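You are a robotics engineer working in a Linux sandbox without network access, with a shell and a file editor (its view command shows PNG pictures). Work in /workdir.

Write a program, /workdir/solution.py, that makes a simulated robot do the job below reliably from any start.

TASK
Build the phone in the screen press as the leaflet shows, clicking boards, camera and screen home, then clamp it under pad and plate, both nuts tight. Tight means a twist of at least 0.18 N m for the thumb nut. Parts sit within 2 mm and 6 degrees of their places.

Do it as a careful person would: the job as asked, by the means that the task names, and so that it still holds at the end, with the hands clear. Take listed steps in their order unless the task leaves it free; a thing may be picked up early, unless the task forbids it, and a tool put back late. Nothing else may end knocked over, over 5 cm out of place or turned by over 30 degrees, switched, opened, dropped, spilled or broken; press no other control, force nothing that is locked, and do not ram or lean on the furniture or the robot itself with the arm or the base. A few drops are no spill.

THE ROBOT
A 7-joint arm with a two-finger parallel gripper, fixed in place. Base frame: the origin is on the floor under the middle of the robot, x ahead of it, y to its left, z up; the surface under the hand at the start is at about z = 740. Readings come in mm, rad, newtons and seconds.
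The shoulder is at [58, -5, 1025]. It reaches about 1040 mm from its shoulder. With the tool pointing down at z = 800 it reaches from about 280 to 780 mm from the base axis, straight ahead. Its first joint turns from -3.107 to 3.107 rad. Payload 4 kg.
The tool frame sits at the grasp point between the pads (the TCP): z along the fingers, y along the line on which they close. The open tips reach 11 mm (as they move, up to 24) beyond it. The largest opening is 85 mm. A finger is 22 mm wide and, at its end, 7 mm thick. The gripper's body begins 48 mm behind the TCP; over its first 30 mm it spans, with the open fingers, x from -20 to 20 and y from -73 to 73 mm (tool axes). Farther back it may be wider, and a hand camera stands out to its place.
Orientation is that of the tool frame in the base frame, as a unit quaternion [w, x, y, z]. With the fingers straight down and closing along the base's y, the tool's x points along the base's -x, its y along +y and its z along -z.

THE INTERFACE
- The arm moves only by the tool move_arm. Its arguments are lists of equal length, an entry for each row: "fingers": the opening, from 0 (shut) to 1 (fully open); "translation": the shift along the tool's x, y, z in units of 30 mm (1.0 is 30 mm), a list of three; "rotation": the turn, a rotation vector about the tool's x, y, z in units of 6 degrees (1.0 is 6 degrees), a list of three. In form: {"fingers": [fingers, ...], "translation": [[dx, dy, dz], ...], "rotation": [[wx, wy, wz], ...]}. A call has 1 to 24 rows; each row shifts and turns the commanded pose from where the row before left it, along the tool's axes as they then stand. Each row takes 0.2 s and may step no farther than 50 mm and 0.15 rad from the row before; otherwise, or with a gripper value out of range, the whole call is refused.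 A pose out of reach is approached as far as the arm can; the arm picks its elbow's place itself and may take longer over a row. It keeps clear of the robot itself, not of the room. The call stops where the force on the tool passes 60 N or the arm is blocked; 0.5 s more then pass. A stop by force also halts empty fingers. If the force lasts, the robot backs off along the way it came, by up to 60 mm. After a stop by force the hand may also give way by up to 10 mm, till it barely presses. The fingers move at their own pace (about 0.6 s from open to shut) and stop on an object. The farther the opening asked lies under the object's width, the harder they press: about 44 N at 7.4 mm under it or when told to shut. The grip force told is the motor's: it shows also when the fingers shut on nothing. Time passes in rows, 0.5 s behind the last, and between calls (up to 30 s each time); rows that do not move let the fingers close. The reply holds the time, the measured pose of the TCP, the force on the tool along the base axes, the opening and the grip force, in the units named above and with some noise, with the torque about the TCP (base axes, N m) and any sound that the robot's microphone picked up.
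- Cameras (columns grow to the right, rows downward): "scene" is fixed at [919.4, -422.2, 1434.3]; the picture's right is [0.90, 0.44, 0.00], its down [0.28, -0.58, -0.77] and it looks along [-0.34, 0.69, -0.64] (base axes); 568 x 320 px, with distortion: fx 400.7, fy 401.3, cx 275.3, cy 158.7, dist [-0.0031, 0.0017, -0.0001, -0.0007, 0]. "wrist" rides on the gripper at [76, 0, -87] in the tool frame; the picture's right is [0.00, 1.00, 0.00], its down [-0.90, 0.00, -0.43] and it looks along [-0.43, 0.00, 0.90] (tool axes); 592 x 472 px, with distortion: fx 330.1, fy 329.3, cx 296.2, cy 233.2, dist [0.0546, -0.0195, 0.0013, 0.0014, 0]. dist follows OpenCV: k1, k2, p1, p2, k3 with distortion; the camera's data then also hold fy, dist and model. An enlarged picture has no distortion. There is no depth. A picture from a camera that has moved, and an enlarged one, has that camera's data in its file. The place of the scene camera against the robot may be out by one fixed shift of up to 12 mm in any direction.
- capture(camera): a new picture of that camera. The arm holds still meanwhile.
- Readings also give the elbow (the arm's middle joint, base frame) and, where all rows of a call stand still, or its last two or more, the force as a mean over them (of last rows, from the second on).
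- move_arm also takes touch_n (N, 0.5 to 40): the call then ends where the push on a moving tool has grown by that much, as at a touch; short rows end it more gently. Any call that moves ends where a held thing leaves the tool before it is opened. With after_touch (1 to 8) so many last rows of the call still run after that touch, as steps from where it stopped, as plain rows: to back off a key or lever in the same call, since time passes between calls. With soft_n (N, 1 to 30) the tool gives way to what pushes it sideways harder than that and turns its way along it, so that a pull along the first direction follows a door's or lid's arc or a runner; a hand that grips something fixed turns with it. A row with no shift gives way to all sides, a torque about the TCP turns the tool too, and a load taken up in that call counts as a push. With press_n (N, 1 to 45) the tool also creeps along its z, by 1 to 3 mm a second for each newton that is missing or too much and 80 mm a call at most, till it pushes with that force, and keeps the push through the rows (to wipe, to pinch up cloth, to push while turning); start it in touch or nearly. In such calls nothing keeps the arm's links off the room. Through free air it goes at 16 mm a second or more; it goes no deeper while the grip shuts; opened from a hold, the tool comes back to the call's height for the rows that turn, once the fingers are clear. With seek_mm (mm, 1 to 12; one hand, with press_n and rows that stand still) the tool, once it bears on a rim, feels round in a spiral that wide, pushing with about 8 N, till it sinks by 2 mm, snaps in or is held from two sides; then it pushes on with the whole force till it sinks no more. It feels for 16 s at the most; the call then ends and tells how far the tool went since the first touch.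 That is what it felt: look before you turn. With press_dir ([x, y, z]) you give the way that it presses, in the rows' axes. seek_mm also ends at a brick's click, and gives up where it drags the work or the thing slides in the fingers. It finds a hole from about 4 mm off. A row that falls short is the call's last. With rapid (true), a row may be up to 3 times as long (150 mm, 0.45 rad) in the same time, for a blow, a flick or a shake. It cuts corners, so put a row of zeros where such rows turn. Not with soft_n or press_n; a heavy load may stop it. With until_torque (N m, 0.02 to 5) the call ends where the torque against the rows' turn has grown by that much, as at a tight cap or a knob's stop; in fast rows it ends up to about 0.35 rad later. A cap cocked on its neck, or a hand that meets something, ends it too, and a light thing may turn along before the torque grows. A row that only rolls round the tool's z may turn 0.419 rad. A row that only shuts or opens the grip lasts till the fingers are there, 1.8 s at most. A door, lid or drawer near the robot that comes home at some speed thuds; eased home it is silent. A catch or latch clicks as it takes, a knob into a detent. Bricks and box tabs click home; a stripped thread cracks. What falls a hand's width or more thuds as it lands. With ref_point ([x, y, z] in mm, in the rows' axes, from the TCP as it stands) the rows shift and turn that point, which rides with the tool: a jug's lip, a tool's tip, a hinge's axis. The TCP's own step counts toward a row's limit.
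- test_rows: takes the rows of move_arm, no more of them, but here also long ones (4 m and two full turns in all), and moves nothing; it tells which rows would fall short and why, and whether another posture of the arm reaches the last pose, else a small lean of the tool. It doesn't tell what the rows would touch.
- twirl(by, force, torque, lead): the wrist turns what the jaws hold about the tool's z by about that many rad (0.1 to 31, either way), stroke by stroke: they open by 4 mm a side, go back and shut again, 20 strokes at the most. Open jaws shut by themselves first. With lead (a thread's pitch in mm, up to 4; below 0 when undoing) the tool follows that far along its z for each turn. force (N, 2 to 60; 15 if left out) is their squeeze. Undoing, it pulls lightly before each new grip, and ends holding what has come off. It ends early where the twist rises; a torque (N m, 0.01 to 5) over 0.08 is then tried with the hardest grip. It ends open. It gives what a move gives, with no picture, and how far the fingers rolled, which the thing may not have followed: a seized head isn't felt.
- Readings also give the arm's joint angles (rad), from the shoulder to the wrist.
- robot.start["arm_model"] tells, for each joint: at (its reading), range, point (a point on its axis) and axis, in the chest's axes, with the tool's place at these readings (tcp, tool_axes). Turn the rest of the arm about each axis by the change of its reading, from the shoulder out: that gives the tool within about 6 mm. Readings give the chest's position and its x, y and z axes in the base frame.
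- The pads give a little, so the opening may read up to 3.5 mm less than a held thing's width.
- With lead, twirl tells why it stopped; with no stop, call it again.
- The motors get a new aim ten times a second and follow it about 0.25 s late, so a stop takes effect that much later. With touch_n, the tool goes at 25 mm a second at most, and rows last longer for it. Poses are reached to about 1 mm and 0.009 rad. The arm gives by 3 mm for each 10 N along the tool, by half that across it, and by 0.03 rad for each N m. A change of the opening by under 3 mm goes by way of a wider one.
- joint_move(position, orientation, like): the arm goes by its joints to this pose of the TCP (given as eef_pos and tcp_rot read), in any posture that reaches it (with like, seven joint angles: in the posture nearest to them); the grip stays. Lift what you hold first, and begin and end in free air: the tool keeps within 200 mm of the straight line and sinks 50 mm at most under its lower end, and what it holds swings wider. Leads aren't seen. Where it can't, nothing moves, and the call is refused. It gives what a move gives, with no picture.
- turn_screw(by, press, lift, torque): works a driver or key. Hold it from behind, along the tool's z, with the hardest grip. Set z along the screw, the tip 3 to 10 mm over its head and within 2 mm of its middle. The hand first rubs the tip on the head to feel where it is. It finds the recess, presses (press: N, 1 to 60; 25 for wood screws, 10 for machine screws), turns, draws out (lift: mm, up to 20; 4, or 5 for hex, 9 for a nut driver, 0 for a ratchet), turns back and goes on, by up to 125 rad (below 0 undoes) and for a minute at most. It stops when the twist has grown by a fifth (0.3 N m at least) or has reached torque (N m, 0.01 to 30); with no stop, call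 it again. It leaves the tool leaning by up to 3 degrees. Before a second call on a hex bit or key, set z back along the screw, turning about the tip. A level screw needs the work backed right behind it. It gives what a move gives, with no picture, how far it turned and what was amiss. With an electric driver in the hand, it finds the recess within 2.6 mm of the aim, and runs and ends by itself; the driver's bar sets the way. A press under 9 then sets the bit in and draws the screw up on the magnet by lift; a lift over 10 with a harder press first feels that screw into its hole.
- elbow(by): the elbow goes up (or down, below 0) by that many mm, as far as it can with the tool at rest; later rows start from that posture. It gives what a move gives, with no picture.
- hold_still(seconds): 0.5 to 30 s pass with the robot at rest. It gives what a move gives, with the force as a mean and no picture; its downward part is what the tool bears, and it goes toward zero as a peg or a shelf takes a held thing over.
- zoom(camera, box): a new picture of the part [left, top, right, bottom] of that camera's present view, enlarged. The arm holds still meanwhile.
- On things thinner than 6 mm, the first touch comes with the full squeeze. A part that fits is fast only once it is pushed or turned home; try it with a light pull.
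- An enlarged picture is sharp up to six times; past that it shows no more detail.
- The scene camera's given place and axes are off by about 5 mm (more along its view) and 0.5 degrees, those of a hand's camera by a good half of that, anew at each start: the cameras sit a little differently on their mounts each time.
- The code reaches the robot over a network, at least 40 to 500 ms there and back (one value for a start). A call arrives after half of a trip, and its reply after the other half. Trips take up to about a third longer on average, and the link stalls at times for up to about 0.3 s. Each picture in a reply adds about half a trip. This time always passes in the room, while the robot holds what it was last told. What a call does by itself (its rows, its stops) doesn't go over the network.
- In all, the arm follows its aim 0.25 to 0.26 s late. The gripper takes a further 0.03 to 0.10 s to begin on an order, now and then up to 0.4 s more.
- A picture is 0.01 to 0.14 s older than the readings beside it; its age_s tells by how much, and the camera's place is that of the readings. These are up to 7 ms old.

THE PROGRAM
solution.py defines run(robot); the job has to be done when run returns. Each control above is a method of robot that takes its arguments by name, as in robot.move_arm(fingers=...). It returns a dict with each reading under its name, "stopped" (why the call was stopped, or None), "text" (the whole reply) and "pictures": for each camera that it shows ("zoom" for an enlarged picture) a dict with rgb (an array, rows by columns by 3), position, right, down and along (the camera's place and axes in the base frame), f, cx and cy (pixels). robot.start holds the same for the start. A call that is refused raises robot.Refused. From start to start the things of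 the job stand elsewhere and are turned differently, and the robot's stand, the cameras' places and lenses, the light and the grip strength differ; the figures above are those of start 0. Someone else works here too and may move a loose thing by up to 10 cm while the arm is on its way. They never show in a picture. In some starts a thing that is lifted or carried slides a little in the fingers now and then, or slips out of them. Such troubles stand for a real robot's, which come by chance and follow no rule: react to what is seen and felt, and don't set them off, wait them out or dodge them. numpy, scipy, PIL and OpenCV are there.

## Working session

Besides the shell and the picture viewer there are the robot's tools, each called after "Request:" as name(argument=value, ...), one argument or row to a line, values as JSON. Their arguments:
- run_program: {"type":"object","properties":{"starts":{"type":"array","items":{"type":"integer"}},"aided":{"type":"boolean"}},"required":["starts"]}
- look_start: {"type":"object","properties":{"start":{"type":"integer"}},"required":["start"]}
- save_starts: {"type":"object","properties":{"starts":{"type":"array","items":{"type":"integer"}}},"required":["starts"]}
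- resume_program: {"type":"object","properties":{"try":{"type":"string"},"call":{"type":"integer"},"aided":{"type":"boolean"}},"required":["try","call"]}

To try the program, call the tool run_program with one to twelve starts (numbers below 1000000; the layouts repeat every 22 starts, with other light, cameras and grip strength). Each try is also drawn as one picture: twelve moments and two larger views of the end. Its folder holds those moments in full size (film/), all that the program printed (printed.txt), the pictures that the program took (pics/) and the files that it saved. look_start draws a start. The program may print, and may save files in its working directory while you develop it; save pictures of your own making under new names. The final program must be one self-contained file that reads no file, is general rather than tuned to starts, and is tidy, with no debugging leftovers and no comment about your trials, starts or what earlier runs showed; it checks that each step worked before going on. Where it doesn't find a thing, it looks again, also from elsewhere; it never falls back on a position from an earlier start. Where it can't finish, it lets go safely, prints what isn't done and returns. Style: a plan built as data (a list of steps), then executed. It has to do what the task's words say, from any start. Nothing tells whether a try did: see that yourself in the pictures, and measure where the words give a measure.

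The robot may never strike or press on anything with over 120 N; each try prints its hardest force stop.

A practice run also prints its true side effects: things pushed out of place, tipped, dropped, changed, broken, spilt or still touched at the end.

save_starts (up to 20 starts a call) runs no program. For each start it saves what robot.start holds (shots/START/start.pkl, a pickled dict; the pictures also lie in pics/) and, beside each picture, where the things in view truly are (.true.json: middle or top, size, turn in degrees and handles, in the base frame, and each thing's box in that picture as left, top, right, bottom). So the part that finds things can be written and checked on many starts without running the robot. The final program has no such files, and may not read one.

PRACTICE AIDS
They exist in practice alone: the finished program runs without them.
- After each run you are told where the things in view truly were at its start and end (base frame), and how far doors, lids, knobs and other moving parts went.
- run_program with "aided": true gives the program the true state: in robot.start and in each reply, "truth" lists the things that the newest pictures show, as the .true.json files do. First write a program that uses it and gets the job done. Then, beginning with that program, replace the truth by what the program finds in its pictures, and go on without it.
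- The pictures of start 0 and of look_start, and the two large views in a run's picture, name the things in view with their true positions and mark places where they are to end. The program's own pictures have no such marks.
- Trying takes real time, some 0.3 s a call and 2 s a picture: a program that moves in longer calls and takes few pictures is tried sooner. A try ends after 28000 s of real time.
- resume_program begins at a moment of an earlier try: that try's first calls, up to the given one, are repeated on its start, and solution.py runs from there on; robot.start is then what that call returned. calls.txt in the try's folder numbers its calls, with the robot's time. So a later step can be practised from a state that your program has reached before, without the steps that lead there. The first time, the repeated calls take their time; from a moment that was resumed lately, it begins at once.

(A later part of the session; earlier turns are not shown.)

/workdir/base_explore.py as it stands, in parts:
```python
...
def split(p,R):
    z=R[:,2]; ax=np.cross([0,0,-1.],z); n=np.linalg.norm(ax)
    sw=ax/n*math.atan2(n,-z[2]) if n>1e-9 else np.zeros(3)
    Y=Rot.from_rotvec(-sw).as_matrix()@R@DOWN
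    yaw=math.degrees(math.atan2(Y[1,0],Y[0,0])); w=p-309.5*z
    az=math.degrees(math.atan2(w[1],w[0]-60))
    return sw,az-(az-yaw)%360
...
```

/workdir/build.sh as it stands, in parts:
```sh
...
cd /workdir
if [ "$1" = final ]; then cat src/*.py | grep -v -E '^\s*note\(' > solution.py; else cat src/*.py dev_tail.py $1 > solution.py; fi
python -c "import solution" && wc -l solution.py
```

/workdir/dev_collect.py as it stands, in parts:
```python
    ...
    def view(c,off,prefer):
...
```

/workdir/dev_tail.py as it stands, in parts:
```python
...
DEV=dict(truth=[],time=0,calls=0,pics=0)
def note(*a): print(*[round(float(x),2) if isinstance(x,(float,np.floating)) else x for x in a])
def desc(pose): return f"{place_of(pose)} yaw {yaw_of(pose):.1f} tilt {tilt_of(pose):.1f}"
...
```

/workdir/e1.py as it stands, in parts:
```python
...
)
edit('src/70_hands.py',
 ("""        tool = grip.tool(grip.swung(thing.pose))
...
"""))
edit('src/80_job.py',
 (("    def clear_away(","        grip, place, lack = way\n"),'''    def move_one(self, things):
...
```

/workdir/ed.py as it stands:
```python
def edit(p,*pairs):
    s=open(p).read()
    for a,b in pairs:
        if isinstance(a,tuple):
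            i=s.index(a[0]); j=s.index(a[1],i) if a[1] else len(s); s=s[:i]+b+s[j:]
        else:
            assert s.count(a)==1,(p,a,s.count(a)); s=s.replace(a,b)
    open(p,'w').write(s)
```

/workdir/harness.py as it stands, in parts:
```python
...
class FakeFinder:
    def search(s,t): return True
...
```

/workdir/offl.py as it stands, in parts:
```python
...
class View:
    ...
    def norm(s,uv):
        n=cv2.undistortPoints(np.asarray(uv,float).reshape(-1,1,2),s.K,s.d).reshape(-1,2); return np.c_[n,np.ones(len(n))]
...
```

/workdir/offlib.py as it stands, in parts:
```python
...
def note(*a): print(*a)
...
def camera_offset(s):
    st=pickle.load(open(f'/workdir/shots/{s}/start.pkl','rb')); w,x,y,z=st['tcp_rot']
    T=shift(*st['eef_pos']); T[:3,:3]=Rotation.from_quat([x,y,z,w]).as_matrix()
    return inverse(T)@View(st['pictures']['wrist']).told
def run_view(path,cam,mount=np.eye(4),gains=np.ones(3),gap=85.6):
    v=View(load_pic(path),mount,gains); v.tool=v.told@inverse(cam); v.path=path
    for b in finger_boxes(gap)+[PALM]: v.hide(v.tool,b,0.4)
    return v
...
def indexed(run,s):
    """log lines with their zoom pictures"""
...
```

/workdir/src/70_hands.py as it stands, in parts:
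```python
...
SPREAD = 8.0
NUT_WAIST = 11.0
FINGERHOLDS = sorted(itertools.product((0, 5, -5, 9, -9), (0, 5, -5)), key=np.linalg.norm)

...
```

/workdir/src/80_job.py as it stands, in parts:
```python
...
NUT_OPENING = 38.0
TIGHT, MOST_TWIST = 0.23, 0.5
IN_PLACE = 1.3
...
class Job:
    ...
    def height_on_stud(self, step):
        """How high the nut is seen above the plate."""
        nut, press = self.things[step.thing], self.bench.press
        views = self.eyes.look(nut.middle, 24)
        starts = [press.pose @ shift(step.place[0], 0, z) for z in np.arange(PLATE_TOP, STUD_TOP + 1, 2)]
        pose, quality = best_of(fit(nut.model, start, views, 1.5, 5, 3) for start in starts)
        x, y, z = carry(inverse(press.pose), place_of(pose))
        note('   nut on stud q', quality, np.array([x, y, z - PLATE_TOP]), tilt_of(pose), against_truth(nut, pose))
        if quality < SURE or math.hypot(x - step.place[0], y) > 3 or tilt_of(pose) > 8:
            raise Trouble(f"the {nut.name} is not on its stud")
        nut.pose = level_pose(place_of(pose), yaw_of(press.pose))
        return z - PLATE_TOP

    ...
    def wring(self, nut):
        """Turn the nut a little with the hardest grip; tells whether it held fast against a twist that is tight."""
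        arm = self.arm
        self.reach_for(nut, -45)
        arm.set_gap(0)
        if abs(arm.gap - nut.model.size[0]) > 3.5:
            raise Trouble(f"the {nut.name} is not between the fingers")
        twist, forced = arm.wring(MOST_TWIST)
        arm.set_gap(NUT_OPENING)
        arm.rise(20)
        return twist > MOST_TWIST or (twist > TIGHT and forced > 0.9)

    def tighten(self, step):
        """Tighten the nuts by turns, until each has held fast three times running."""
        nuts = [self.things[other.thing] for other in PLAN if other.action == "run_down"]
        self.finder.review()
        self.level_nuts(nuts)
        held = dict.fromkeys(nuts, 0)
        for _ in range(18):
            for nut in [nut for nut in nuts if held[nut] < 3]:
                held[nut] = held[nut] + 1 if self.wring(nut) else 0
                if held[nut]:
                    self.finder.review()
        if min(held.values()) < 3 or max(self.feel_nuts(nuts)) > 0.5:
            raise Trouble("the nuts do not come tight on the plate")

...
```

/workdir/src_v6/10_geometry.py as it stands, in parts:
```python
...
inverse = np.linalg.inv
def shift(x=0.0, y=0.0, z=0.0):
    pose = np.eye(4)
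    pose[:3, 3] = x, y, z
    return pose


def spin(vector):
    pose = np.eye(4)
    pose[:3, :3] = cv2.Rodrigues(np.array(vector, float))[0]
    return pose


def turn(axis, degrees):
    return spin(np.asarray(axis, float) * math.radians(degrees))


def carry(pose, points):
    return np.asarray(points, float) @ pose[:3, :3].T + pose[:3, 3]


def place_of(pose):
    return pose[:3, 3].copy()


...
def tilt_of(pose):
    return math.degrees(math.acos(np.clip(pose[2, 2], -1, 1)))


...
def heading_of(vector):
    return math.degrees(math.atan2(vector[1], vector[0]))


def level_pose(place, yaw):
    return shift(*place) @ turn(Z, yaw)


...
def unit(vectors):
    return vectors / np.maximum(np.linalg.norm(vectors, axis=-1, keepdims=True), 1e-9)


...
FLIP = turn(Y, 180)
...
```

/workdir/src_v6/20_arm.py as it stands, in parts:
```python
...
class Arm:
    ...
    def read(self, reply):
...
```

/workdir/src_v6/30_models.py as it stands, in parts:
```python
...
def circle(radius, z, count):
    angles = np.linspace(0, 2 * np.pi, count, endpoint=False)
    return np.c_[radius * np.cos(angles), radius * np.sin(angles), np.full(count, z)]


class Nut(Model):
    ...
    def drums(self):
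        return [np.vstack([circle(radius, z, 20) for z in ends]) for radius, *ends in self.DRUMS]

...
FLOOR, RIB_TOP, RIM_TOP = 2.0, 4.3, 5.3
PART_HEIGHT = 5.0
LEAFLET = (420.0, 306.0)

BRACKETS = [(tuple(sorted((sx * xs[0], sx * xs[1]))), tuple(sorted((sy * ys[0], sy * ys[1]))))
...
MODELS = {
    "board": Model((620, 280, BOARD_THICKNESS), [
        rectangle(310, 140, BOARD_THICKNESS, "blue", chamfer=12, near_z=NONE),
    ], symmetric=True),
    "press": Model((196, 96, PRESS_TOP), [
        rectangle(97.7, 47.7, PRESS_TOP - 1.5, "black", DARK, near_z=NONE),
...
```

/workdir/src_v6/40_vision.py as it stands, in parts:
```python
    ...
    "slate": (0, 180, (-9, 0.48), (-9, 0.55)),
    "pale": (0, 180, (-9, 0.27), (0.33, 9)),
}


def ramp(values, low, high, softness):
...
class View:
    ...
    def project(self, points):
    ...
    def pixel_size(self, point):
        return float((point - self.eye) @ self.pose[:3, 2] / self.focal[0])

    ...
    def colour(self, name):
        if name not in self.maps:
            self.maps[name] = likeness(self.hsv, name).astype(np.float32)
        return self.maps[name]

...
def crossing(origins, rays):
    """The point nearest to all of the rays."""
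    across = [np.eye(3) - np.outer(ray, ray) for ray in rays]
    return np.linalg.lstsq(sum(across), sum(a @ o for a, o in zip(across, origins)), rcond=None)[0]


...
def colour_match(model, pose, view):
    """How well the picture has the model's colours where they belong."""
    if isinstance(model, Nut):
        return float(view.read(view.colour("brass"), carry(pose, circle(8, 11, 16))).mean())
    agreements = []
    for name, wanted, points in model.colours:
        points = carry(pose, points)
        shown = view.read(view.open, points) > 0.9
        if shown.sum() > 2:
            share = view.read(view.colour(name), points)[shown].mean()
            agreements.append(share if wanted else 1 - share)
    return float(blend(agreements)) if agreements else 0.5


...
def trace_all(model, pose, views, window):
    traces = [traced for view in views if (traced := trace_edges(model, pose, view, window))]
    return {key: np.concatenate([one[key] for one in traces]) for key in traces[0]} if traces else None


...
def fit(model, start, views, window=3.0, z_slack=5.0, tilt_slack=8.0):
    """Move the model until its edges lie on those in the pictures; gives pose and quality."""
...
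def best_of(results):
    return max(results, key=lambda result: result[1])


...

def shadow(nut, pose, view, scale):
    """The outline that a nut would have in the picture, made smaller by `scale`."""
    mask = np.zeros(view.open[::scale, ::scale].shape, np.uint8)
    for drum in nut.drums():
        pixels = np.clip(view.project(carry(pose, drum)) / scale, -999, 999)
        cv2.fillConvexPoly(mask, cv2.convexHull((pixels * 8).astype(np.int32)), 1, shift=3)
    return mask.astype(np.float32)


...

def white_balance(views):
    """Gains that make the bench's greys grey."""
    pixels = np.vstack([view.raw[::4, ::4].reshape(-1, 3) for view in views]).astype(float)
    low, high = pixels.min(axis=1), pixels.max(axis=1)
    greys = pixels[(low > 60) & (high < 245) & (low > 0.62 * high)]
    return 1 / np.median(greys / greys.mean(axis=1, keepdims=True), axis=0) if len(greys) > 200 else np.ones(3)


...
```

View /workdir/v/m1.png

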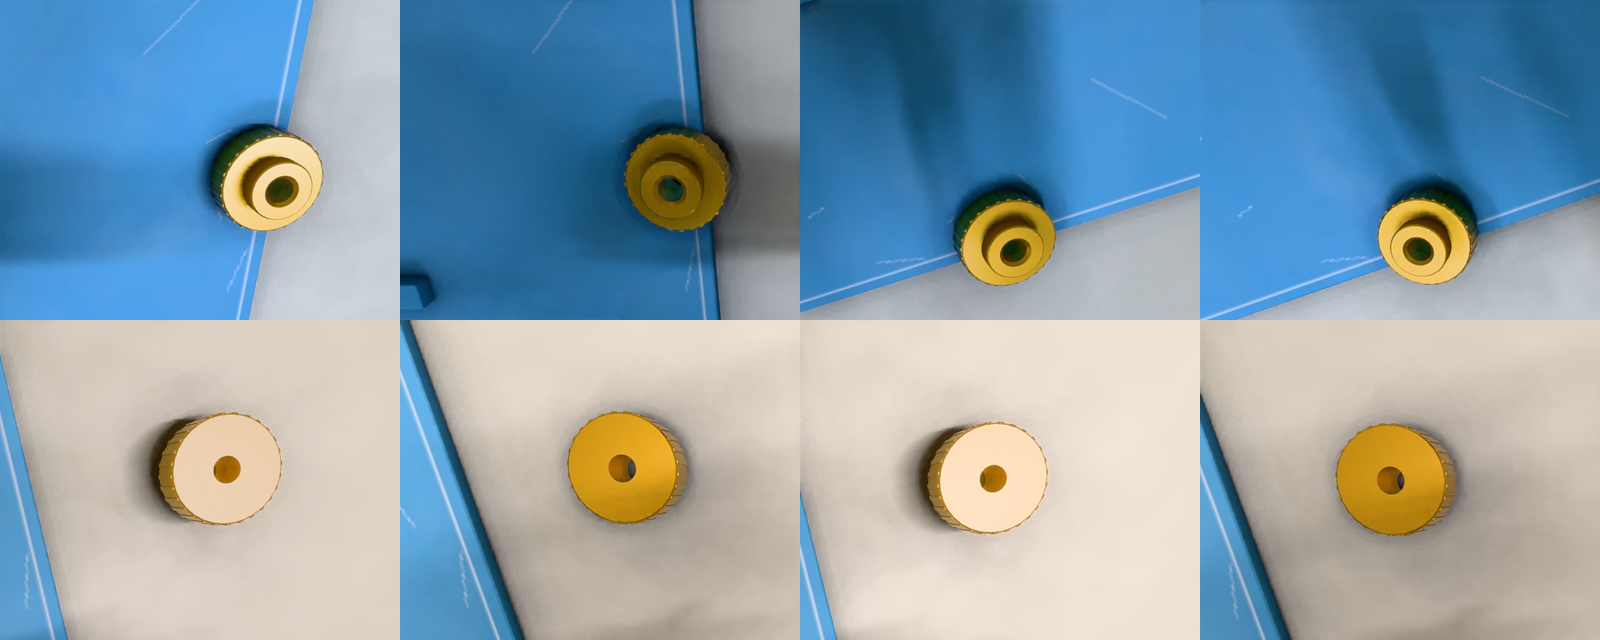

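```bash
cd /workdir && cat > e2.py <<'EOF'
from ed import edit
edit('src/40_vision.py',
(("def shadow(","def white_balance("),'''def shadow(nut, pose, view):
    """The outline that a nut would have in the shrunken picture."""
    mask = np.zeros(view.open[::SHRINK, ::SHRINK].shape, np.uint8)
    for drum in nut.drums():
        pixels = np.clip(view.project(carry(pose, drum)) / SHRINK, -999, 999)
        cv2.fillConvexPoly(mask, cv2.convexHull((pixels * 8).astype(np.int32)), 1, shift=3)
    return mask.astype(np.float32)


def brass_patch(view, point, reach):
    """The patch of brass in the shrunken picture that is nearest to the point, or None."""
    brass = cv2.blur(view.colour("brass") * view.open, (SHRINK, SHRINK))[::SHRINK, ::SHRINK] > 0.5
    count, labels, stats, middles = cv2.connectedComponentsWithStats(
        cv2.morphologyEx(brass.astype(np.uint8), cv2.MORPH_OPEN, np.ones((3, 3))))
    pixel = SHRINK * view.pixel_size(point)
    away = np.linalg.norm(middles - view.project(point) / SHRINK, axis=1) * pixel
    fitting = [k for k in range(1, count) if stats[k, 4] * pixel ** 2 > 150 and away[k] < reach + 12]
    return (labels == min(fitting, key=away.__getitem__)).astype(np.float32) if fitting else None


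def match_nut(nut, views, patches, height):
    """Try the nut's outline every way up on the patches, then fit its edges; one patch alone leaves the height open."""
    def middle_of(masks):
        moments = [cv2.moments(mask) for mask in masks]
        rays = [view.rays(SHRINK * np.array([m["m10"], m["m01"]]) / max(m["m00"], 1))[0] for view, m in zip(patches, moments)]
        return crossing(eyes, rays) if len(rays) > 1 else eyes[0] + rays[0] * (height - eyes[0][2]) / rays[0][2]

    def overlap(pose):
        masks = [(shadow(nut, pose, view) * view.open[::SHRINK, ::SHRINK], patch) for view, patch in patches.items()]
        return max(float(np.mean([(mask * patch).sum() / np.maximum(mask, patch).sum() for mask, patch in masks])), 0.01)

    def placed(tilt, heading):
        pose = shift(*middle) @ turn(Z, heading) @ turn(Y, tilt) @ shift(z=-10)
        return shift(*(middle - middle_of([shadow(nut, pose, view) for view in patches]))) @ pose

    eyes = [view.eye for view in patches]
    middle = middle_of(patches.values())
    leaning = [placed(tilt, heading) for tilt in (25, 50, 70, 90, 125) for heading in range(0, 360, 15)]
    starts = [shift(*(rise * unit(eyes[0] - middle))) @ start for rise in (range(-24, 25, 6) if len(eyes) == 1 else [0])
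              for start in [placed(0, 0), placed(180, 0)] + sorted(leaning, key=overlap)[-5:]]
    results = [fit(nut, fit(nut, start, views, 2.5, 5, 25)[0], views, 1.2, 5, 25) for start in starts]
    pose, quality = true_way_up(nut, views, *max(results, key=lambda result: result[1] * overlap(result[0])))
    return level_pose(place_of(pose), heading_of(pose[:3, 2])) @ turn(Y, tilt_of(pose)), quality * overlap(pose) ** 0.5


def true_way_up(nut, views, pose, quality):
    """From above, the head of a nut looks the same both ways up, so go by whether the rim of its collar shows."""
    if 40 < tilt_of(pose) < 140:
        return pose, quality
    twin = fit(nut, pose @ shift(z=NUT_WAIST) @ FLIP @ shift(z=-NUT_WAIST), views, 1.2, 5, 25)
    upright, inverted = sorted([(pose, quality), twin], key=lambda result: tilt_of(result[0]))
    traced = trace_all(nut, inverted[0], views, 1.2)
    if not traced:
        return pose, quality
    x, y, z = carry(inverse(inverted[0]), traced["point"]).T
    hits = (traced["weight"] * np.exp(-(traced["miss"] / 0.5) ** 2))[(z < 1) & (np.hypot(x, y) > 6)]
    note('     collar', hits.sum() / (len(hits) + 1), upright[1], inverted[1])
    return inverted if hits.sum() > 0.35 * (len(hits) + 1) else upright


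def locate_nut(nut, views, guess, reach):
    """Go by the brass in all pictures together, else in each alone, since glare may take its colour in one."""
    patches = {view: patch for view in views if (patch := brass_patch(view, nut.middle(guess), reach)) is not None}
    best = guess, 0.0
    for chosen in [patches] * (len(patches) > 1) + [{view: patch} for view, patch in patches.items()]:
        if best[1] < 0.45:
            best = best_of([best, match_nut(nut, views, chosen, nut.middle(guess)[2])])
    return best


'''),
("""    "pale": (0, 180, (-9, 0.27), (0.33, 9)),
}
""","""    "pale": (0, 180, (-9, 0.27), (0.33, 9)),
}
SHRINK = 4
"""))
edit('src/70_hands.py',("NUT_WAIST = 11.0\n",""))
edit('src/30_models.py',("PART_HEIGHT = 5.0\n","PART_HEIGHT = 5.0\nNUT_WAIST = 11.0\n"))
edit('src/80_job.py',("pose, quality = best_of(fit(nut.model, start, views, 1.5, 5, 3) for start in starts)",
"pose, quality = true_way_up(nut.model, views, *best_of(fit(nut.model, start, views, 1.5, 5, 3) for start in starts))"))
EOF
./py e2.py; sed -n 60,110p offlib.py | cut -c1-260; cat t_look.py | cut -c1-240; ls runs | tail -45 | tr '\n' ' '; df -h . | tail -1
```

```text
def camera_offset(s):
    st=pickle.load(open(f'/workdir/shots/{s}/start.pkl','rb')); w,x,y,z=st['tcp_rot']
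    T=shift(*st['eef_pos']); T[:3,:3]=Rotation.from_quat([x,y,z,w]).as_matrix()
    return inverse(T)@View(st['pictures']['wrist']).told
def run_view(path,cam,mount=np.eye(4),gains=np.ones(3),gap=85.6):
    v=View(load_pic(path),mount,gains); v.tool=v.told@inverse(cam); v.path=path
    for b in finger_boxes(gap)+[PALM]: v.hide(v.tool,b,0.4)
    return v
def truth_pose(t,model):
    return level_pose(np.array(t['centre'])-Z*model.size[2]/2,t['yaw'])
def first_phase(run,s):
    """calibration views, press z, and (name, pair of paths) for the first looks"""
    d=f'/workdir/runs/{run}_start{s}'; cam=camera_offset(s)
    L=open(d+'/printed.txt').read().split('== seat')[0].split('\n')
    zs=sorted(glob.glob(d+'/pics/*_zoom.png'),key=lambda p:int(os.path.basename(p).split('_')[0]))
    ws=sorted(glob.glob(d+'/pics/*_wrist.png'),key=lambda p:int(os.path.basename(p).split('_')[0]))
    gains=white_balance([View(load_pic(p)) for p in ws[-7:]])
    P=[l for l in L if l.startswith('press [')]; f=lambda l:[float(x) for x in re.findall(r'-?\d+\.\d*',l)]
    p0=f(P[0]); p1=f(P[1])
    looks=[re.match(r'  look (.*) q ',l)[1] for l in L if l.startswith('  look')]
    return dict(cam=cam,gains=gains,calib=zs[:6],press0=level_pose((p0[0],p0[1],p1[2]),p0[3]),line=P[1],
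                looks=[(n,zs[6+2*k:8+2*k]) for k,n in enumerate(looks)],truth=pickle.load(open(f'/workdir/runs/017_start{s}/log.pkl','rb'))[1])
RUNS=[('018',4),('018',0),('018',2)]+[('019',s) for s in (1,2,3,5,6,7,8,9)]+[('020',s) for s in (0,3,4,6,7,8)]
def look_cases():
    """(run,start,name,paths,cam,mount,gains,truth item, all truth)"""
    if os.path.exists('/workdir/cases.pkl'): return pickle.load(open('/workdir/cases.pkl','rb'))
    out=[]
    for run,s in RUNS:
        d=first_phase(run,s); views=[run_view(p,d['cam'],np.eye(4),d['gains']) for p in d['calib']]
        pose,mount=calibrate(MODELS['press'],d['press0'],views)
        for name,paths in d['looks']:
            vs=[run_view(p,d['cam'],mount,d['gains']) for p in paths]
            c=crossing([v.eye for v in vs],[v.rays(np.array(v.raw.shape[1::-1])/2)[0] for v in vs])
            T=[t for t in d['truth'] if NAMES.get(t['name'])==name.rstrip(' 12')]
            if not T: continue
            t=min(T,key=lambda t:np.linalg.norm(c-t['centre']))
            if np.linalg.norm((c-t['centre'])[:2])<20: out.append((run,s,name.rstrip(' 12'),paths,d['cam'],mount,d['gains'],t,c))
    pickle.dump(out,open('/workdir/cases.pkl','wb')); return out
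def indexed(run,s):
    """log lines with their zoom pictures"""
    d=f'/workdir/runs/{run}_start{s}'
    zs=sorted(glob.glob(d+'/pics/*_zoom.png'),key=lambda p:int(os.path.basename(p).split('_')[0]))
    k=6; out=[]; step=None
    for l in open(d+'/printed.txt'):
        if l.startswith('=='): step=l[3:].split(' t=')[0]
        for key,n in (('  look',2),('  pick',1),('   gauge',1),('   base',1),('  review',2),('   nut on stud',2),('  comb',2)):
            if l.startswith(key): out.append((step,l.strip(),zs[k:k+n])); k+=n
    return out,k,len(zs)
_mounts={}
def mount_of(run,s):
    for c in look_cases():
from offlib import *
import sys
if len(sys.argv)>2: exec(sys.argv[2])
names=sys.argv[1].split(',')
rng=np.random.default_rng(0)
res={}
for run,s,name,paths,cam,mount,gains,t,c in look_cases():
    if names!=['all'] and name not in names or name=='nut': continue
    m=MODELS[name]; vs=[run_view(p,cam,mount,gains) for p in paths]
    zg=760 if name in('pad','plate','housing','screen') or t['centre'][2]<750 else 755
    g=np.array(t['centre'])+np.r_[rng.normal(0,5,2),0]; g[2]=rng.choice([748,753]) if m.radius>16 else 753
    guess=level_pose(g,t['yaw']+rng.normal(0,6))
    pose,q=locate(m,vs,guess,18)
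    e=m.middle(pose)-t['centre']; et=tilt_of(pose)-t['tilt']
    res.setdefault(name,[]).append([*e,et,q])
    if np.linalg.norm(e)>2.2 or abs(et)>4 or q<0.45: print('  ',run,s,name,e.round(1),'tilt',round(tilt_of(pose)),t['tilt'],'q',round(q,2))
for n,r in res.items():
    r=np.array(r); print(f"{n:15s}",len(r),'med',np.median(r,axis=0),'mad',np.median(abs(r-np.median(r,axis=0)),axis=0),'qmin',r[:,4].min().round(2))
020_start6 020_start7 020_start8 021_start22 021_start23 021_start24 021_start25 021_start26 021_start27 021_start28 021_start29 021_start30 021_start31 022_start27 022_start9 023_start44 023_start45 023_start46 023_start47 023_start48 023_start49 023_start50 023_start51 023_start52 023_start53 024_start66 024_start67 024_start68 024_start69 024_start70 024_start71 024_start72 024_start73 024_start74 024_start75 025_start88 025_start89 025_start90 025_start91 025_start92 025_start93 025_start94 025_start95 025_start96 025_start97 /dev/vda        252G  5.3G   76G   7% /
```

```bash
cd /workdir && cat > t_nut2.py <<'EOF'
from offlib import *
import offlib,sys,time
L=[]; offlib.note=lambda *a: L.append(a)
nut=MODELS['nut']
for run,s in [(r,s) for r,ss in (('025',range(88,98)),('024',range(66,76))) for s in ss][int(sys.argv[1])::2]:
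    txt=open(f'runs/{run}_start{s}/printed.txt').read(); f=lambda l:[float(x) for x in re.findall(r'-?\d+\.\d*',l)]
    gains=np.array(f(re.search(r'gains (.*)',txt)[1])); m=f(re.search(r'mount (.*)',txt)[1]); mount=shift(*m[:3])@spin(np.radians(m[3:]))
    items,k,n=indexed(run,s); cam=camera_offset(s%22); out=[]
    if k!=n: print('count',run,s,k,n)
    seen=0
    for step,line,paths in items:
        if not(line.startswith('look nut') or line.startswith('nut on stud')) or len(paths)<2: continue
        seen+=1
        if seen>16: break
        vs=[run_view(p,cam,mount,gains) for p in paths]
        c=crossing([v.eye for v in vs],[v.rays(np.array(v.raw.shape[1::-1])/2)[0] for v in vs])
        L.clear(); t0=time.time(); pose,q=locate_nut(nut,vs,shift(*c)@shift(z=-8),25)
        old=re.search(r'q ([\d.]+)',line)[1]; tt=re.search(r'tilt \d+/(\d+)',line)
        out.append(f"{old}>{q:.2f} t{tilt_of(pose):.0f}/{tt[1] if tt else '?'} c{max([a[1] for a in L],default=-1):.2f}"+(f" {time.time()-t0:.0f}s" if time.time()-t0>3 else ''))
    print(run,s,' | '.join(out),flush=True)
EOF
(timeout 560 ./py t_nut2.py 0 > h1.txt 2>&1 &) ; timeout 560 ./py t_nut2.py 1 > h2.txt 2>&1; sleep 20; cat h1.txt h2.txt
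```

```text
025 88 0.28>0.61 t2/0 c0.12 10s | 0.72>0.73 t91/90 c-1.00 | 0.27>0.65 t2/0 c0.13 10s | 0.14>0.20 t108/0 c-1.00 9s | 0.0>0.07 t6/0 c0.07 4s | 0.0>0.09 t19/0 c0.04 4s | 0.0>0.09 t30/0 c0.01 4s | 0.0>0.16 t37/0 c0.01 4s | 0.12>0.21 t74/0 c0.28 9s | 0.17>0.19 t74/0 c0.30 9s | 0.18>0.19 t126/0 c-1.00 9s | 0.13>0.24 t59/0 c0.23 9s | 0.0>0.09 t151/0 c0.37 4s | 0.0>0.17 t150/0 c0.53 4s | 0.0>0.20 t113/0 c-1.00 4s | 0.0>0.28 t98/0 c0.37 9s
025 90 0.57>0.56 t46/49 c-1.00 | 0.64>0.64 t3/0 c0.00 | 0.54>0.53 t44/47 c-1.00 | 0.6>0.60 t1/0 c0.01 | 0.65>0.59 t1/0 c0.01 | 0.61>0.60 t5/0 c0.01 | 0.63>0.63 t3/0 c0.00 | 0.64>0.57 t1/0 c0.01 | 0.63>0.59 t3/0 c0.01
025 92 0.68>0.68 t2/0 c0.00 | 0.71>0.71 t46/48 c-1.00 | 0.69>0.69 t1/0 c0.00 | 0.62>0.59 t4/0 c0.00 | 0.61>0.59 t5/0 c0.00 | 0.7>0.70 t48/50 c-1.00 | 0.72>0.72 t50/50 c-1.00 | 0.6>0.60 t2/0 c0.00 | 0.65>0.63 t3/0 c0.00 | 0.6>0.62 t4/0 c0.00
025 94 0.67>0.66 t2/0 c0.01 | 0.72>0.72 t91/90 c-1.00
025 96 0.69>0.69 t1/0 c0.00 | 0.62>0.63 t6/0 c0.00 | 0.66>0.65 t2/0 c0.00 | 0.63>0.57 t3/0 c0.00 | 0.63>0.60 t4/0 c0.01 | 0.68>0.68 t1/0 c0.00 | 0.66>0.66 t2/0 c0.01 | 0.67>0.64 t0/0 c0.00 | 0.62>0.61 t1/0 c0.01
024 66 0.56>0.57 t2/0 c0.01 | 0.73>0.74 t91/90 c-1.00 | 0.58>0.63 t2/0 c0.01 5s | 0.65>0.59 t2/0 c0.01 | 0.65>0.62 t2/0 c0.01 | 0.73>0.74 t91/90 c-1.00 | 0.63>0.63 t2/0 c0.00 | 0.63>0.58 t3/0 c0.01 | 0.63>0.63 t4/0 c0.00
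024 68 0.65>0.64 t4/0 c0.00 | 0.56>0.57 t45/49 c-1.00 | 0.63>0.64 t5/0 c0.00 | 0.62>0.59 t4/0 c0.01 | 0.64>0.61 t4/0 c0.00 | 0.55>0.55 t44/48 c-1.00 | 0.67>0.67 t2/0 c0.00 | 0.63>0.58 t4/0 c0.00 | 0.64>0.61 t1/0 c0.01
024 70 0.67>0.67 t1/0 c0.00 | 0.67>0.66 t46/48 c-1.00 | 0.67>0.67 t2/0 c0.00 | 0.0>0.00 t0/0 c-1.00 | 0.0>0.04 t84/0 c-1.00 4s | 0.67>0.68 t2/0 c0.00 | 0.7>0.64 t1/0 c0.00 | 0.64>0.64 t4/0 c0.00 | 0.62>0.63 t48/50 c-1.00 | 0.74>0.75 t50/50 c-1.00 | 0.64>0.65 t1/0 c0.00 | 0.7>0.67 t0/0 c0.00 | 0.68>0.67 t1/0 c0.00
024 72 0.6>0.60 t1/0 c0.00 | 0.76>0.75 t91/90 c-1.00 | 0.54>0.55 t3/0 c0.01 | 0.61>0.61 t3/0 c0.01 | 0.61>0.58 t3/0 c0.00 | 0.63>0.59 t4/0 c0.00 | 0.73>0.74 t91/90 c-1.00 | 0.61>0.61 t3/0 c0.00 | 0.64>0.57 t3/0 c0.00 | 0.62>0.60 t3/0 c0.01
024 74 0.66>0.66 t3/0 c0.00 | 0.66>0.66 t1/0 c0.00 | 0.63>0.63 t1/0 c0.00 | 0.65>0.64 t2/0 c0.00 | 0.63>0.62 t2/0 c0.00 | 0.66>0.61 t2/0 c0.00 | 0.65>0.62 t3/0 c0.00 | 0.65>0.64 t1/0 c0.00 | 0.7>0.61 t1/0 c0.00 | 0.65>0.63 t0/0 c0.00
025 89 0.65>0.65 t2/0 c0.00 | 0.66>0.66 t1/0 c0.00 | 0.64>0.64 t2/0 c0.00 | 0.62>0.58 t4/0 c0.00 | 0.65>0.64 t4/0 c0.00 | 0.64>0.64 t1/0 c0.00 | 0.66>0.66 t1/0 c0.01 | 0.67>0.63 t3/0 c0.00 | 0.63>0.63 t2/0 c0.00
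025 91 0.67>0.68 t2/0 c0.00 | 0.6>0.60 t3/0 c0.00
025 93 0.63>0.62 t4/0 c0.01 | 0.68>0.68 t3/0 c0.00
025 95 0.65>0.65 t1/0 c0.00 | 0.27>0.50 t3/0 c0.00 5s | 0.74>0.73 t1/0 c0.01 | 0.64>0.64 t1/0 c0.00 | 0.0>0.14 t0/0 c0.05 4s | 0.0>0.15 t5/0 c0.04 4s | 0.0>0.15 t39/0 c0.13 4s | 0.0>0.20 t25/0 c0.05 4s | 0.0>0.00 t0/0 c-1.00 | 0.0>0.00 t0/0 c-1.00 | 0.0>0.00 t0/0 c-1.00 | 0.0>0.00 t0/0 c-1.00 | 0.0>0.13 t34/0 c0.14 4s | 0.0>0.13 t66/0 c-1.00 4s | 0.0>0.15 t27/0 c0.10 4s | 0.0>0.13 t64/0 c-1.00 4s
025 97 0.0>0.68 t1/0 c0.00 5s | 0.69>0.69 t49/50 c-1.00 | 0.0>0.69 t1/0 c0.01 4s | 0.0>0.01 t15/50 c0.07 9s | 0.13>0.17 t30/50 c0.19 9s | 0.0>0.08 t65/0 c-1.00 4s | 0.0>0.08 t5/50 c0.03 4s | 0.17>0.20 t8/50 c0.25 9s | 0.17>0.19 t93/50 c0.20 9s | 0.14>0.15 t29/50 c0.21 9s | 0.15>0.19 t18/50 c0.24 9s | 0.19>0.21 t3/50 c0.30 9s | 0.11>0.16 t11/50 c0.30 9s | 0.16>0.17 t28/50 c0.19 9s | 0.12>0.15 t26/50 c0.19 9s | 0.16>0.17 t47/50 c-1.00 9s
024 67 0.69>0.68 t1/0 c0.00 | 0.69>0.70 t1/0 c0.00 | 0.65>0.65 t1/0 c0.00 | 0.66>0.61 t3/0 c0.01 | 0.66>0.61 t1/0 c0.00 | 0.65>0.65 t1/0 c0.00 | 0.0>0.00 t0/3 c-1.00 | 0.0>0.14 t54/3 c-1.00 4s | 0.0>0.46 t4/0 c0.02 4s | 0.0>0.00 t0/0 c-1.00 | 0.0>0.00 t0/0 c-1.00 | 0.0>0.67 t2/0 c0.00 | 0.64>0.66 t3/0 c0.00 | 0.63>0.59 t3/0 c0.00 | 0.64>0.61 t2/0 c0.00
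024 69 0.64>0.63 t2/0 c0.00 | 0.66>0.66 t2/0 c0.00 | 0.67>0.67 t1/0 c0.00 | 0.63>0.63 t2/0 c0.01 | 0.61>0.56 t4/0 c0.01 | 0.61>0.58 t4/0 c0.01 | 0.65>0.63 t1/0 c0.00 | 0.6>0.56 t2/0 c0.01 | 0.62>0.58 t0/0 c0.01
024 71 0.49>0.51 t3/0 c0.00 | 0.61>0.61 t3/0 c0.00 | 0.48>0.48 t4/0 c0.01 | 0.63>0.63 t2/0 c0.01 | 0.59>0.58 t5/0 c0.01 | 0.59>0.57 t5/0 c0.00 | 0.63>0.63 t2/0 c0.00 | 0.55>0.55 t1/0 c0.00 | 0.0>0.58 t0/0 c0.00 4s | 0.58>0.58 t2/0 c0.01 | 0.61>0.61 t3/0 c0.00 | 0.51>0.51 t2/0 c0.00 | 0.62>0.59 t2/0 c0.00 | 0.6>0.58 t4/0 c0.01
024 73 0.27>0.53 t1/0 c0.00 5s | 0.63>0.63 t1/0 c0.00 | 0.3>0.53 t0/0 c0.01 5s | 0.22>0.26 t120/0 c-1.00 9s | 0.0>0.10 t3/0 c0.12 4s | 0.0>0.13 t46/0 c-1.00 4s | 0.0>0.13 t43/0 c-1.00 4s | 0.0>0.16 t73/0 c-1.00 4s | 0.0>0.14 t85/0 c-1.00 4s | 0.0>0.12 t78/0 c-1.00 4s | 0.0>0.00 t0/0 c-1.00 | 0.0>0.00 t0/0 c-1.00 | 0.0>0.17 t61/0 c-1.00 4s | 0.0>0.16 t64/0 c-1.00 4s | 0.0>0.00 t0/0 c-1.00 | 0.0>0.12 t48/0 c-1.00 4s
024 75 0.36>0.68 t1/0 c0.00 9s | 0.33>0.67 t3/0 c0.00 5s | 0.7>0.70 t50/50 c-1.00 | 0.24>0.71 t1/0 c0.00 10s | 0.61>0.62 t1/0 c0.00 | 0.6>0.61 t2/0 c0.01 | 0.0>0.64 t1/0 c0.02 4s | 0.74>0.73 t2/0 c0.01 4s | 0.68>0.68 t2/0 c0.01 | 0.63>0.52 t2/0 c0.01 | 0.64>0.57 t4/0 c0.01 | 0.69>0.69 t48/50 c-1.00 | 0.65>0.65 t47/50 c-1.00 | 0.63>0.64 t1/0 c0.00 | 0.65>0.56 t1/0 c0.02 | 0.65>0.57 t1/0 c0.01
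```

```bash
cd /workdir && cat > e2.py <<'EOF'
from ed import edit
edit('src/40_vision.py',
("""            best = best_of([best, match_nut(nut, views, chosen, nut.middle(guess)[2])])
""","""            pose, quality = match_nut(nut, views, chosen, nut.middle(guess)[2])
            best = best_of([best, (pose, quality * (1 if len(chosen) > 1 else 0.85))])
"""),
("""        return float(view.read(view.colour("brass"), carry(pose, circle(8, 11, 16))).mean())""",
"""        return max(float(view.read(view.colour("brass"), carry(pose, circle(8, NUT_WAIST, 16))).mean()), 0.25)"""))
EOF
./py e2.py; grep -h -c "look nut.*/1[0-9][0-9]" runs/02[1-5]*/printed.txt | tr '\n' ' '; cat > t_nut3.py <<'EOF'
from offlib import *
import offlib,sys,time
L=[]; offlib.note=lambda *a: L.append(a)
nut=MODELS['nut']
for d in sorted(glob.glob('runs/02[1-5]_start*')):
    run,s=d[5:8],int(d.split('start')[1])
    txt=open(d+'/printed.txt').read(); f=lambda l:[float(x) for x in re.findall(r'-?\d+\.\d*',l)]
    if not re.search(r'(look nut|on stud).*/1\d\d',txt): continue
    gains=np.array(f(re.search(r'gains (.*)',txt)[1])); m=f(re.search(r'mount (.*)',txt)[1]); mount=shift(*m[:3])@spin(np.radians(m[3:]))
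    items,k,n=indexed(run,s); cam=camera_offset(s%22); out=[]
    for step,line,paths in items:
        if not re.match(r'(look nut|nut on stud).*/1\d\d',line) or len(paths)<2 or len(out)>9 or ' q 0.0 ' in line: continue
        vs=[run_view(p,cam,mount,gains) for p in paths]
        c=crossing([v.eye for v in vs],[v.rays(np.array(v.raw.shape[1::-1])/2)[0] for v in vs])
        L.clear(); t0=time.time(); pose,q=locate_nut(nut,vs,shift(*c)@shift(z=-8),25)
        old=re.search(r'q ([\d.]+)',line)[1]; tt=re.search(r'tilt (\d+/\d+)',line)
        out.append(f"{old}>{q:.2f} t{tilt_of(pose):.0f} was {tt[1]} c{max([a[1] for a in L],default=-1):.2f}")
    print(run,s,k==n,' | '.join(out),flush=True)
EOF
timeout 560 ./py t_nut3.py
```

```text
0 0 0 0 0 0 0 0 0 0 0 0 0 0 0 0 0 0 0 0 0 0 0 0 0 0 0 0 0 0 0 0 0 0 0 0 0 0 0 2 0 0 025 95 True 0.59>0.59 t177 was 177/180 c0.82 | 0.64>0.62 t178 was 1/180 c0.72 | 0.34>0.59 t177 was 1/180 c0.81
```

```bash
cd /workdir && grep -E "wring|tighten|nut heights" runs/025_start92/printed.txt | cut -c1-170 | head -50; grep -h -E "closed" runs/025_start92/printed.txt | head -3;  grep -E "wring" runs/025_start90/printed.txt | cut -c1-170
```

```text
== tighten t=1727 calls=1072 pics=202
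   nut heights [1.8 1.7]
   nut heights [0.3 0.2]
   wring [-0.02  0.02 -0.01 -0.03  0.03 -0.06  0.03 -0.02] [26.4 26.4 24.7 24.7 24.7 24.7 24.7 24.7 24.7] 4 0
   wring [-0.02 -0.01  0.02 -0.01 -0.03  0.    0.03  0.02] [24.9 24.9 24.9 24.9 24.9 24.9 24.9 24.9 24.9] 4 0
   wring [ 0.02 -0.01  0.    0.02  0.03  0.    0.    0.05] [26.9 26.9 26.3 24.7 24.7 24.7 24.7 24.7 24.7] 4 0
   wring [-0.06  0.03  0.04  0.02  0.06  0.08  0.06  0.09] [26.9 25.9 24.7 24.7 24.7 24.7 24.7 24.7 24.7] 4 0
   wring [-0.05  0.05  0.14  0.12  0.07  0.12  0.13  0.05] [26.6 25.8 25.2 24.6 24.6 24.6 25.4 25.4 25.4] 4 0
   wring [-0.04  0.1   0.12  0.14  0.17  0.11  0.15  0.13] [27.  25.9 24.5 24.5 25.4 25.4 25.4 25.4 25.4] 4 0
   wring [-0.06  0.18  0.16  0.17  0.2   0.17  0.24  0.24] [26.6 25.9 25.1 25.1 25.1 25.1 25.1 25.1 25.1] 4 0
   wring [-0.07  0.16  0.2   0.2   0.14  0.01  0.02 -0.08] [27.  25.3 25.1 25.1 26.5 26.9 26.9 26.3 25.4] 4 0
   wring [-0.07  0.15  0.22  0.11  0.08 -0.02 -0.1   0.29] [26.4 25.4 25.2 26.2 26.6 26.6 26.3 25.5 25.2] 4 0
   wring [ 0.05 -0.07  0.19  0.13  0.15  0.1   0.01 -0.06] [26.8 26.1 25.6 25.1 25.7 26.1 26.5 26.5 26.4] 4 0
   wring [-0.13  0.12  0.12  0.1   0.08 -0.04 -0.09  0.2 ] [26.2 25.7 25.1 25.9 26.7 26.7 26.4 26.1 25. ] 4 0
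   wring [ 0.02 -0.06 -0.08  0.22  0.11  0.16  0.11  0.02] [26.7 26.7 26.5 24.9 25.8 26.5 27.  27.  26.5] 4 0
   wring [ 0.    0.16  0.14  0.19  0.07  0.05 -0.08  0.16] [26.4 25.9 25.2 26.  26.9 26.9 26.9 26.2 24.7] 4 0
   wring [ 0.06  0.   -0.1   0.27  0.1   0.13  0.01 -0.04] [26.8 26.8 26.5 25.6 25.2 26.5 26.9 26.9 26.6] 4 0
   wring [-0.03  0.16  0.19  0.16  0.15  0.04 -0.03 -0.1 ] [26.6 26.  24.8 25.7 26.3 26.8 26.8 26.4 25.1] 4 0
   wring [ 0.01  0.   -0.1   0.32  0.23  0.14  0.03 -0.05] [26.8 26.8 25.9 25.6 25.2 26.5 26.9 26.9 26.5] 4 0
   wring [-0.01 -0.05  0.27  0.18  0.17  0.09 -0.09 -0.1 ] [26.8 26.4 25.2 25.4 26.4 26.8 26.8 26.4 25.3] 4 0
   wring [ 0.09  0.06 -0.11  0.22  0.14  0.18  0.16  0.13] [26.6 26.6 26.6 25.5 25.2 25.2 26.5 26.6 26.6] 4 0
   wring [-0.03 -0.1   0.24  0.14  0.02 -0.02 -0.1  -0.09] [26.9 26.4 25.5 25.7 26.1 26.6 26.6 26.4 25.3] 4 0
   wring [ 0.18  0.03  0.01 -0.08  0.1   0.16  0.12  0.14] [26.2 26.8 26.8 26.8 26.  25.  25.6 26.6 26.7] 4 0
   wring [ 0.01 -0.17  0.3   0.1   0.14  0.05 -0.05 -0.11] [26.8 26.8 25.4 25.4 26.2 26.8 26.8 26.5 25.2] 4 0
   wring [ 0.16  0.09  0.05 -0.03 -0.08  0.24  0.21  0.12] [26.3 26.6 26.8 26.8 26.6 25.3 25.7 26.4 26.9] 4 0
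   wring [ 0.19  0.14  0.06 -0.05 -0.06  0.19  0.14  0.01] [25.5 26.6 26.9 26.9 26.4 25.3 25.7 26.5 26.7] 4 0
   wring [ 0.13  0.04  0.04  0.03 -0.06  0.18  0.17  0.08] [25.7 26.6 26.7 26.7 26.6 25.7 25.7 26.5 26.7] 4 0
   wring [ 0.17  0.12  0.02  0.   -0.16  0.22  0.2   0.05] [25.4 26.3 26.7 26.7 26.3 25.8 25.3 26.5 26.9] 4 0
   wring [ 0.17  0.08  0.04 -0.03 -0.05  0.19  0.26  0.15] [25.1 26.3 26.9 26.9 26.5 25.5 25.  26.1 26.9] 4 0
   wring [ 0.19  0.09  0.1   0.02 -0.06  0.12  0.19  0.15] [25.4 25.9 26.7 26.7 26.7 25.7 25.3 26.  26.7] 4 0
   wring [ 0.18  0.1   0.1   0.04 -0.03  0.08  0.19  0.1 ] [25.2 25.9 26.5 26.5 26.5 25.9 24.6 26.  26.7] 4 0
   wring [ 0.17  0.17  0.09 -0.02 -0.07 -0.02  0.21  0.19] [24.8 26.  26.6 26.6 26.6 26.  25.3 26.  26.7] 4 0
tighten: the nuts do not come tight on the plate
== tighten t=2871 calls=1883 pics=222
   nut heights [-0.2 -0.2]
   wring [-0.03 -0.1   0.22  0.12  0.08  0.07  0.03 -0.07] [26.8 26.7 25.3 25.6 26.2 26.5 26.5 26.5 25.5] 4 0
   wring [ 0.14  0.17  0.11  0.12 -0.06 -0.1   0.21  0.17] [25.1 25.5 26.5 26.8 26.8 26.4 25.2 25.8 26.2] 4 0
   wring [ 0.   -0.09  0.24  0.11  0.08  0.04  0.   -0.08] [26.8 26.4 25.7 25.7 26.5 26.5 26.5 26.4 25.5] 4 0
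   wring [ 0.26  0.12  0.1   0.01 -0.02 -0.08  0.16  0.18] [25.1 25.5 26.2 26.8 26.8 26.5 25.2 25.5 26.5] 4 0
   wring [-0.05 -0.05  0.2   0.2   0.06  0.08 -0.01 -0.1 ] [26.9 26.3 25.4 25.4 26.2 26.6 26.6 26.4 25.6] 4 0
   wring [ 0.27  0.19  0.04  0.06 -0.05 -0.11  0.22  0.15] [25.1 25.6 26.7 26.7 26.7 26.6 25.  25.3 26.2] 4 0
   wring [-0.05 -0.11  0.22  0.15  0.16  0.09  0.03 -0.07] [26.8 26.3 25.6 25.2 26.4 27.  27.  26.6 25.7] 4 0
   wring [ 0.21  0.13  0.08  0.04  0.   -0.08  0.23  0.09] [25.7 25.7 26.5 27.1 27.1 26.6 25.9 25.3 26.5] 4 0
   wring [-0.01 -0.09  0.15  0.19  0.15  0.1   0.03 -0.1 ] [26.7 26.6 25.8 25.1 26.4 26.7 26.7 26.5 25.6] 4 0
   wring [ 0.27  0.14  0.14  0.09  0.03 -0.03  0.22  0.1 ] [25.6 25.1 26.4 26.7 26.7 26.3 25.7 25.5 25.9] 4 0
   wring [-0.03 -0.1   0.22  0.17  0.15  0.1  -0.02 -0.02] [26.8 26.5 25.7 25.2 26.6 26.4 26.4 26.4 25.7] 4 0
   wring [ 0.26  0.13  0.13  0.08  0.03 -0.07  0.17  0.2 ] [25.5 25.3 25.7 26.7 26.7 26.7 26.1 25.1 26. ] 4 0
   wring [-0.02 -0.06  0.17  0.17  0.11  0.05  0.03 -0.05] [27.  26.4 25.7 25.2 25.7 26.7 26.7 26.7 25.8] 4 0
   wring [ 0.12  0.23  0.13  0.07 -0.07 -0.05  0.17  0.22] [25.9 24.8 26.1 26.6 26.6 26.6 26.  24.8 25.9] 4 0
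   wring [ 0.02 -0.04  0.13  0.19  0.18  0.1   0.03 -0.06] [27.1 27.1 26.3 25.2 25.7 27.1 27.1 27.1 25.8] 4 0
   closed 60.2 11.6 [ 0.65 -0.    0.23] [-0.09  0.19  0.5 ]
   closed 60.1 12.0 [-0.37 -0.    0.24] [-0.38  0.15  0.29]
   closed 35.2 13.6 [-0.73  0.   -0.13] [-0.02 -0.36 -0.07]
   wring [0.04 0.01 0.07 0.08 0.15 0.16 0.12 0.16] [25.2 25.2 25.2 25.2 25.2 25.2 25.2 25.2 25.2] 4 0
   wring [-0.14  0.18  0.07  0.09  0.16  0.2   0.06  0.11] [26.4 25.4 24.4 24.4 24.4 24.4 24.4 24.4 24.4] 4 0
   wring [-0.12  0.11  0.12  0.15  0.05  0.16  0.3   0.26] [26.5 25.9 25.2 25.2 25.2 25.2 25.2 25.2 25.2] 4 0
   wring [-0.13  0.2   0.37  0.24  0.3   0.4   0.2   0.25] [27.  26.1 24.6 25.1 25.1 25.1 25.1 25.1 25.1] 4 0
   wring [-0.11  0.3   0.28  0.46  0.54] [26.3 25.4 25.2 25.2 25.2 25.2] 4 0
   wring [-0.12  0.39  0.28  0.28  0.47  0.29  0.45  0.3 ] [26.4 25.4 25.2 25.2 25.2 25.2 25.2 25.2 25.7] 4 0
   wring [ 0.28  0.26  0.03 -0.1   0.33  0.19  0.42  0.55] [26.3 26.7 26.7 26.8 25.8 25.3 25.3 25.3 25.7] 4 0
   wring [-0.14  0.36  0.48  0.46  0.18  0.06 -0.05 -0.12] [26.3 25.6 25.1 25.1 25.9 27.  27.  26.5 25.8] 4 0
   wring [-0.15  0.39  0.39  0.28  0.3   0.15  0.04  0.02] [26.3 25.5 25.3 25.7 26.4 27.  27.  26.6 25.1] 4 0
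   wring [ 0.   -0.22  0.27  0.32  0.57] [26.8 26.4 25.6 25.2 25.2 25.7] 4 0
   wring [ 0.27  0.1   0.03 -0.15  0.53] [26.3 26.7 26.7 26.4 25.2 25.2] 4 0
```

```bash
cd /workdir && cat > e2.py <<'EOF'
from ed import edit
edit('src/80_job.py',
("TIGHT, MOST_TWIST = 0.23, 0.5","TIGHT, MOST_TWIST = 0.21, 0.5"),
('''"""Turn the nut a little with the hardest grip; tells whether it held fast against a twist that is tight."""''',
 '''"""Turn the nut a little with the hardest grip; gives the greatest twist and whether the nut held fast."""'''),
("return twist > MOST_TWIST or (twist > TIGHT and forced > 0.9)","return twist, twist > MOST_TWIST or forced > 0.9"),
('"""Tighten the nuts by turns, until each has held fast three times running."""','"""Tighten the nuts by turns, until each has withstood a tight twist three times since it last turned."""'),
("""                held[nut] = held[nut] + 1 if self.wring(nut) else 0
                if held[nut]:
""","""                twist, fast = self.wring(nut)
                held[nut] = held[nut] + (twist > TIGHT) if fast else 0
                if fast:
"""))
edit('dev_tail.py',("def note(*a): print(*[round(float(x),2) if isinstance(x,(float,np.floating)) else x for x in a])",
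"""import builtins
def print(*a):
    with open('log.txt','a') as f: builtins.print(*a,file=f)
    if not str(a[0]).startswith((' ','==','press','leaflet','board','touch')): builtins.print(str(a[0])[:110])
def note(*a): print(*[round(float(x),2) if isinstance(x,(float,np.floating)) else x for x in a])"""))
EOF
./py e2.py; sed -i 's#printed.txt#log.txt#g' sum.sh show.sh; cat t_pics.py | cut -c1-200; sed -i "s#open(d+'/printed.txt'):#open(d+('/log.txt' if os.path.exists(d+'/log.txt') else '/printed.txt')):#" offlib.py; ./build.sh x_stress.py; python t_fake.py | tail
```

```text
import sys,glob,cv2,numpy as np,os
# t_pics.py RUN START:first:count ...  (first = the pics= counter printed before)
run=sys.argv[1]; ims=[]
for a in sys.argv[2:]:
    s,first,count=map(int,a.split(':'))
    P=sorted((p for p in glob.glob(f'runs/{run}_start{s}/pics/*.png') if not os.path.basename(p).startswith('000_')),key=lambda p:int(os.path.basename(p).split('_')[0]))
    for p in P[first:first+count]:
        im=cv2.resize(cv2.imread(p),(370,295)); cv2.putText(im,f'{s} {os.path.basename(p)}',(2,14),0,0.5,(255,255,255),1,cv2.LINE_AA); ims.append(im)
while len(ims)%4: ims.append(ims[0]*0)
cv2.imwrite('v/m1.png',np.vstack([np.hstack(ims[k:k+4]) for k in range(0,len(ims),4)]))
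2494 solution.py
undefined set()
unused {'__str__', 'tighten', 'check_clips', '_', 'run_down', '__getattr__', 'pickle', 'seat'}
unknown attrs {'DRUMS', 'RIMS'}
```

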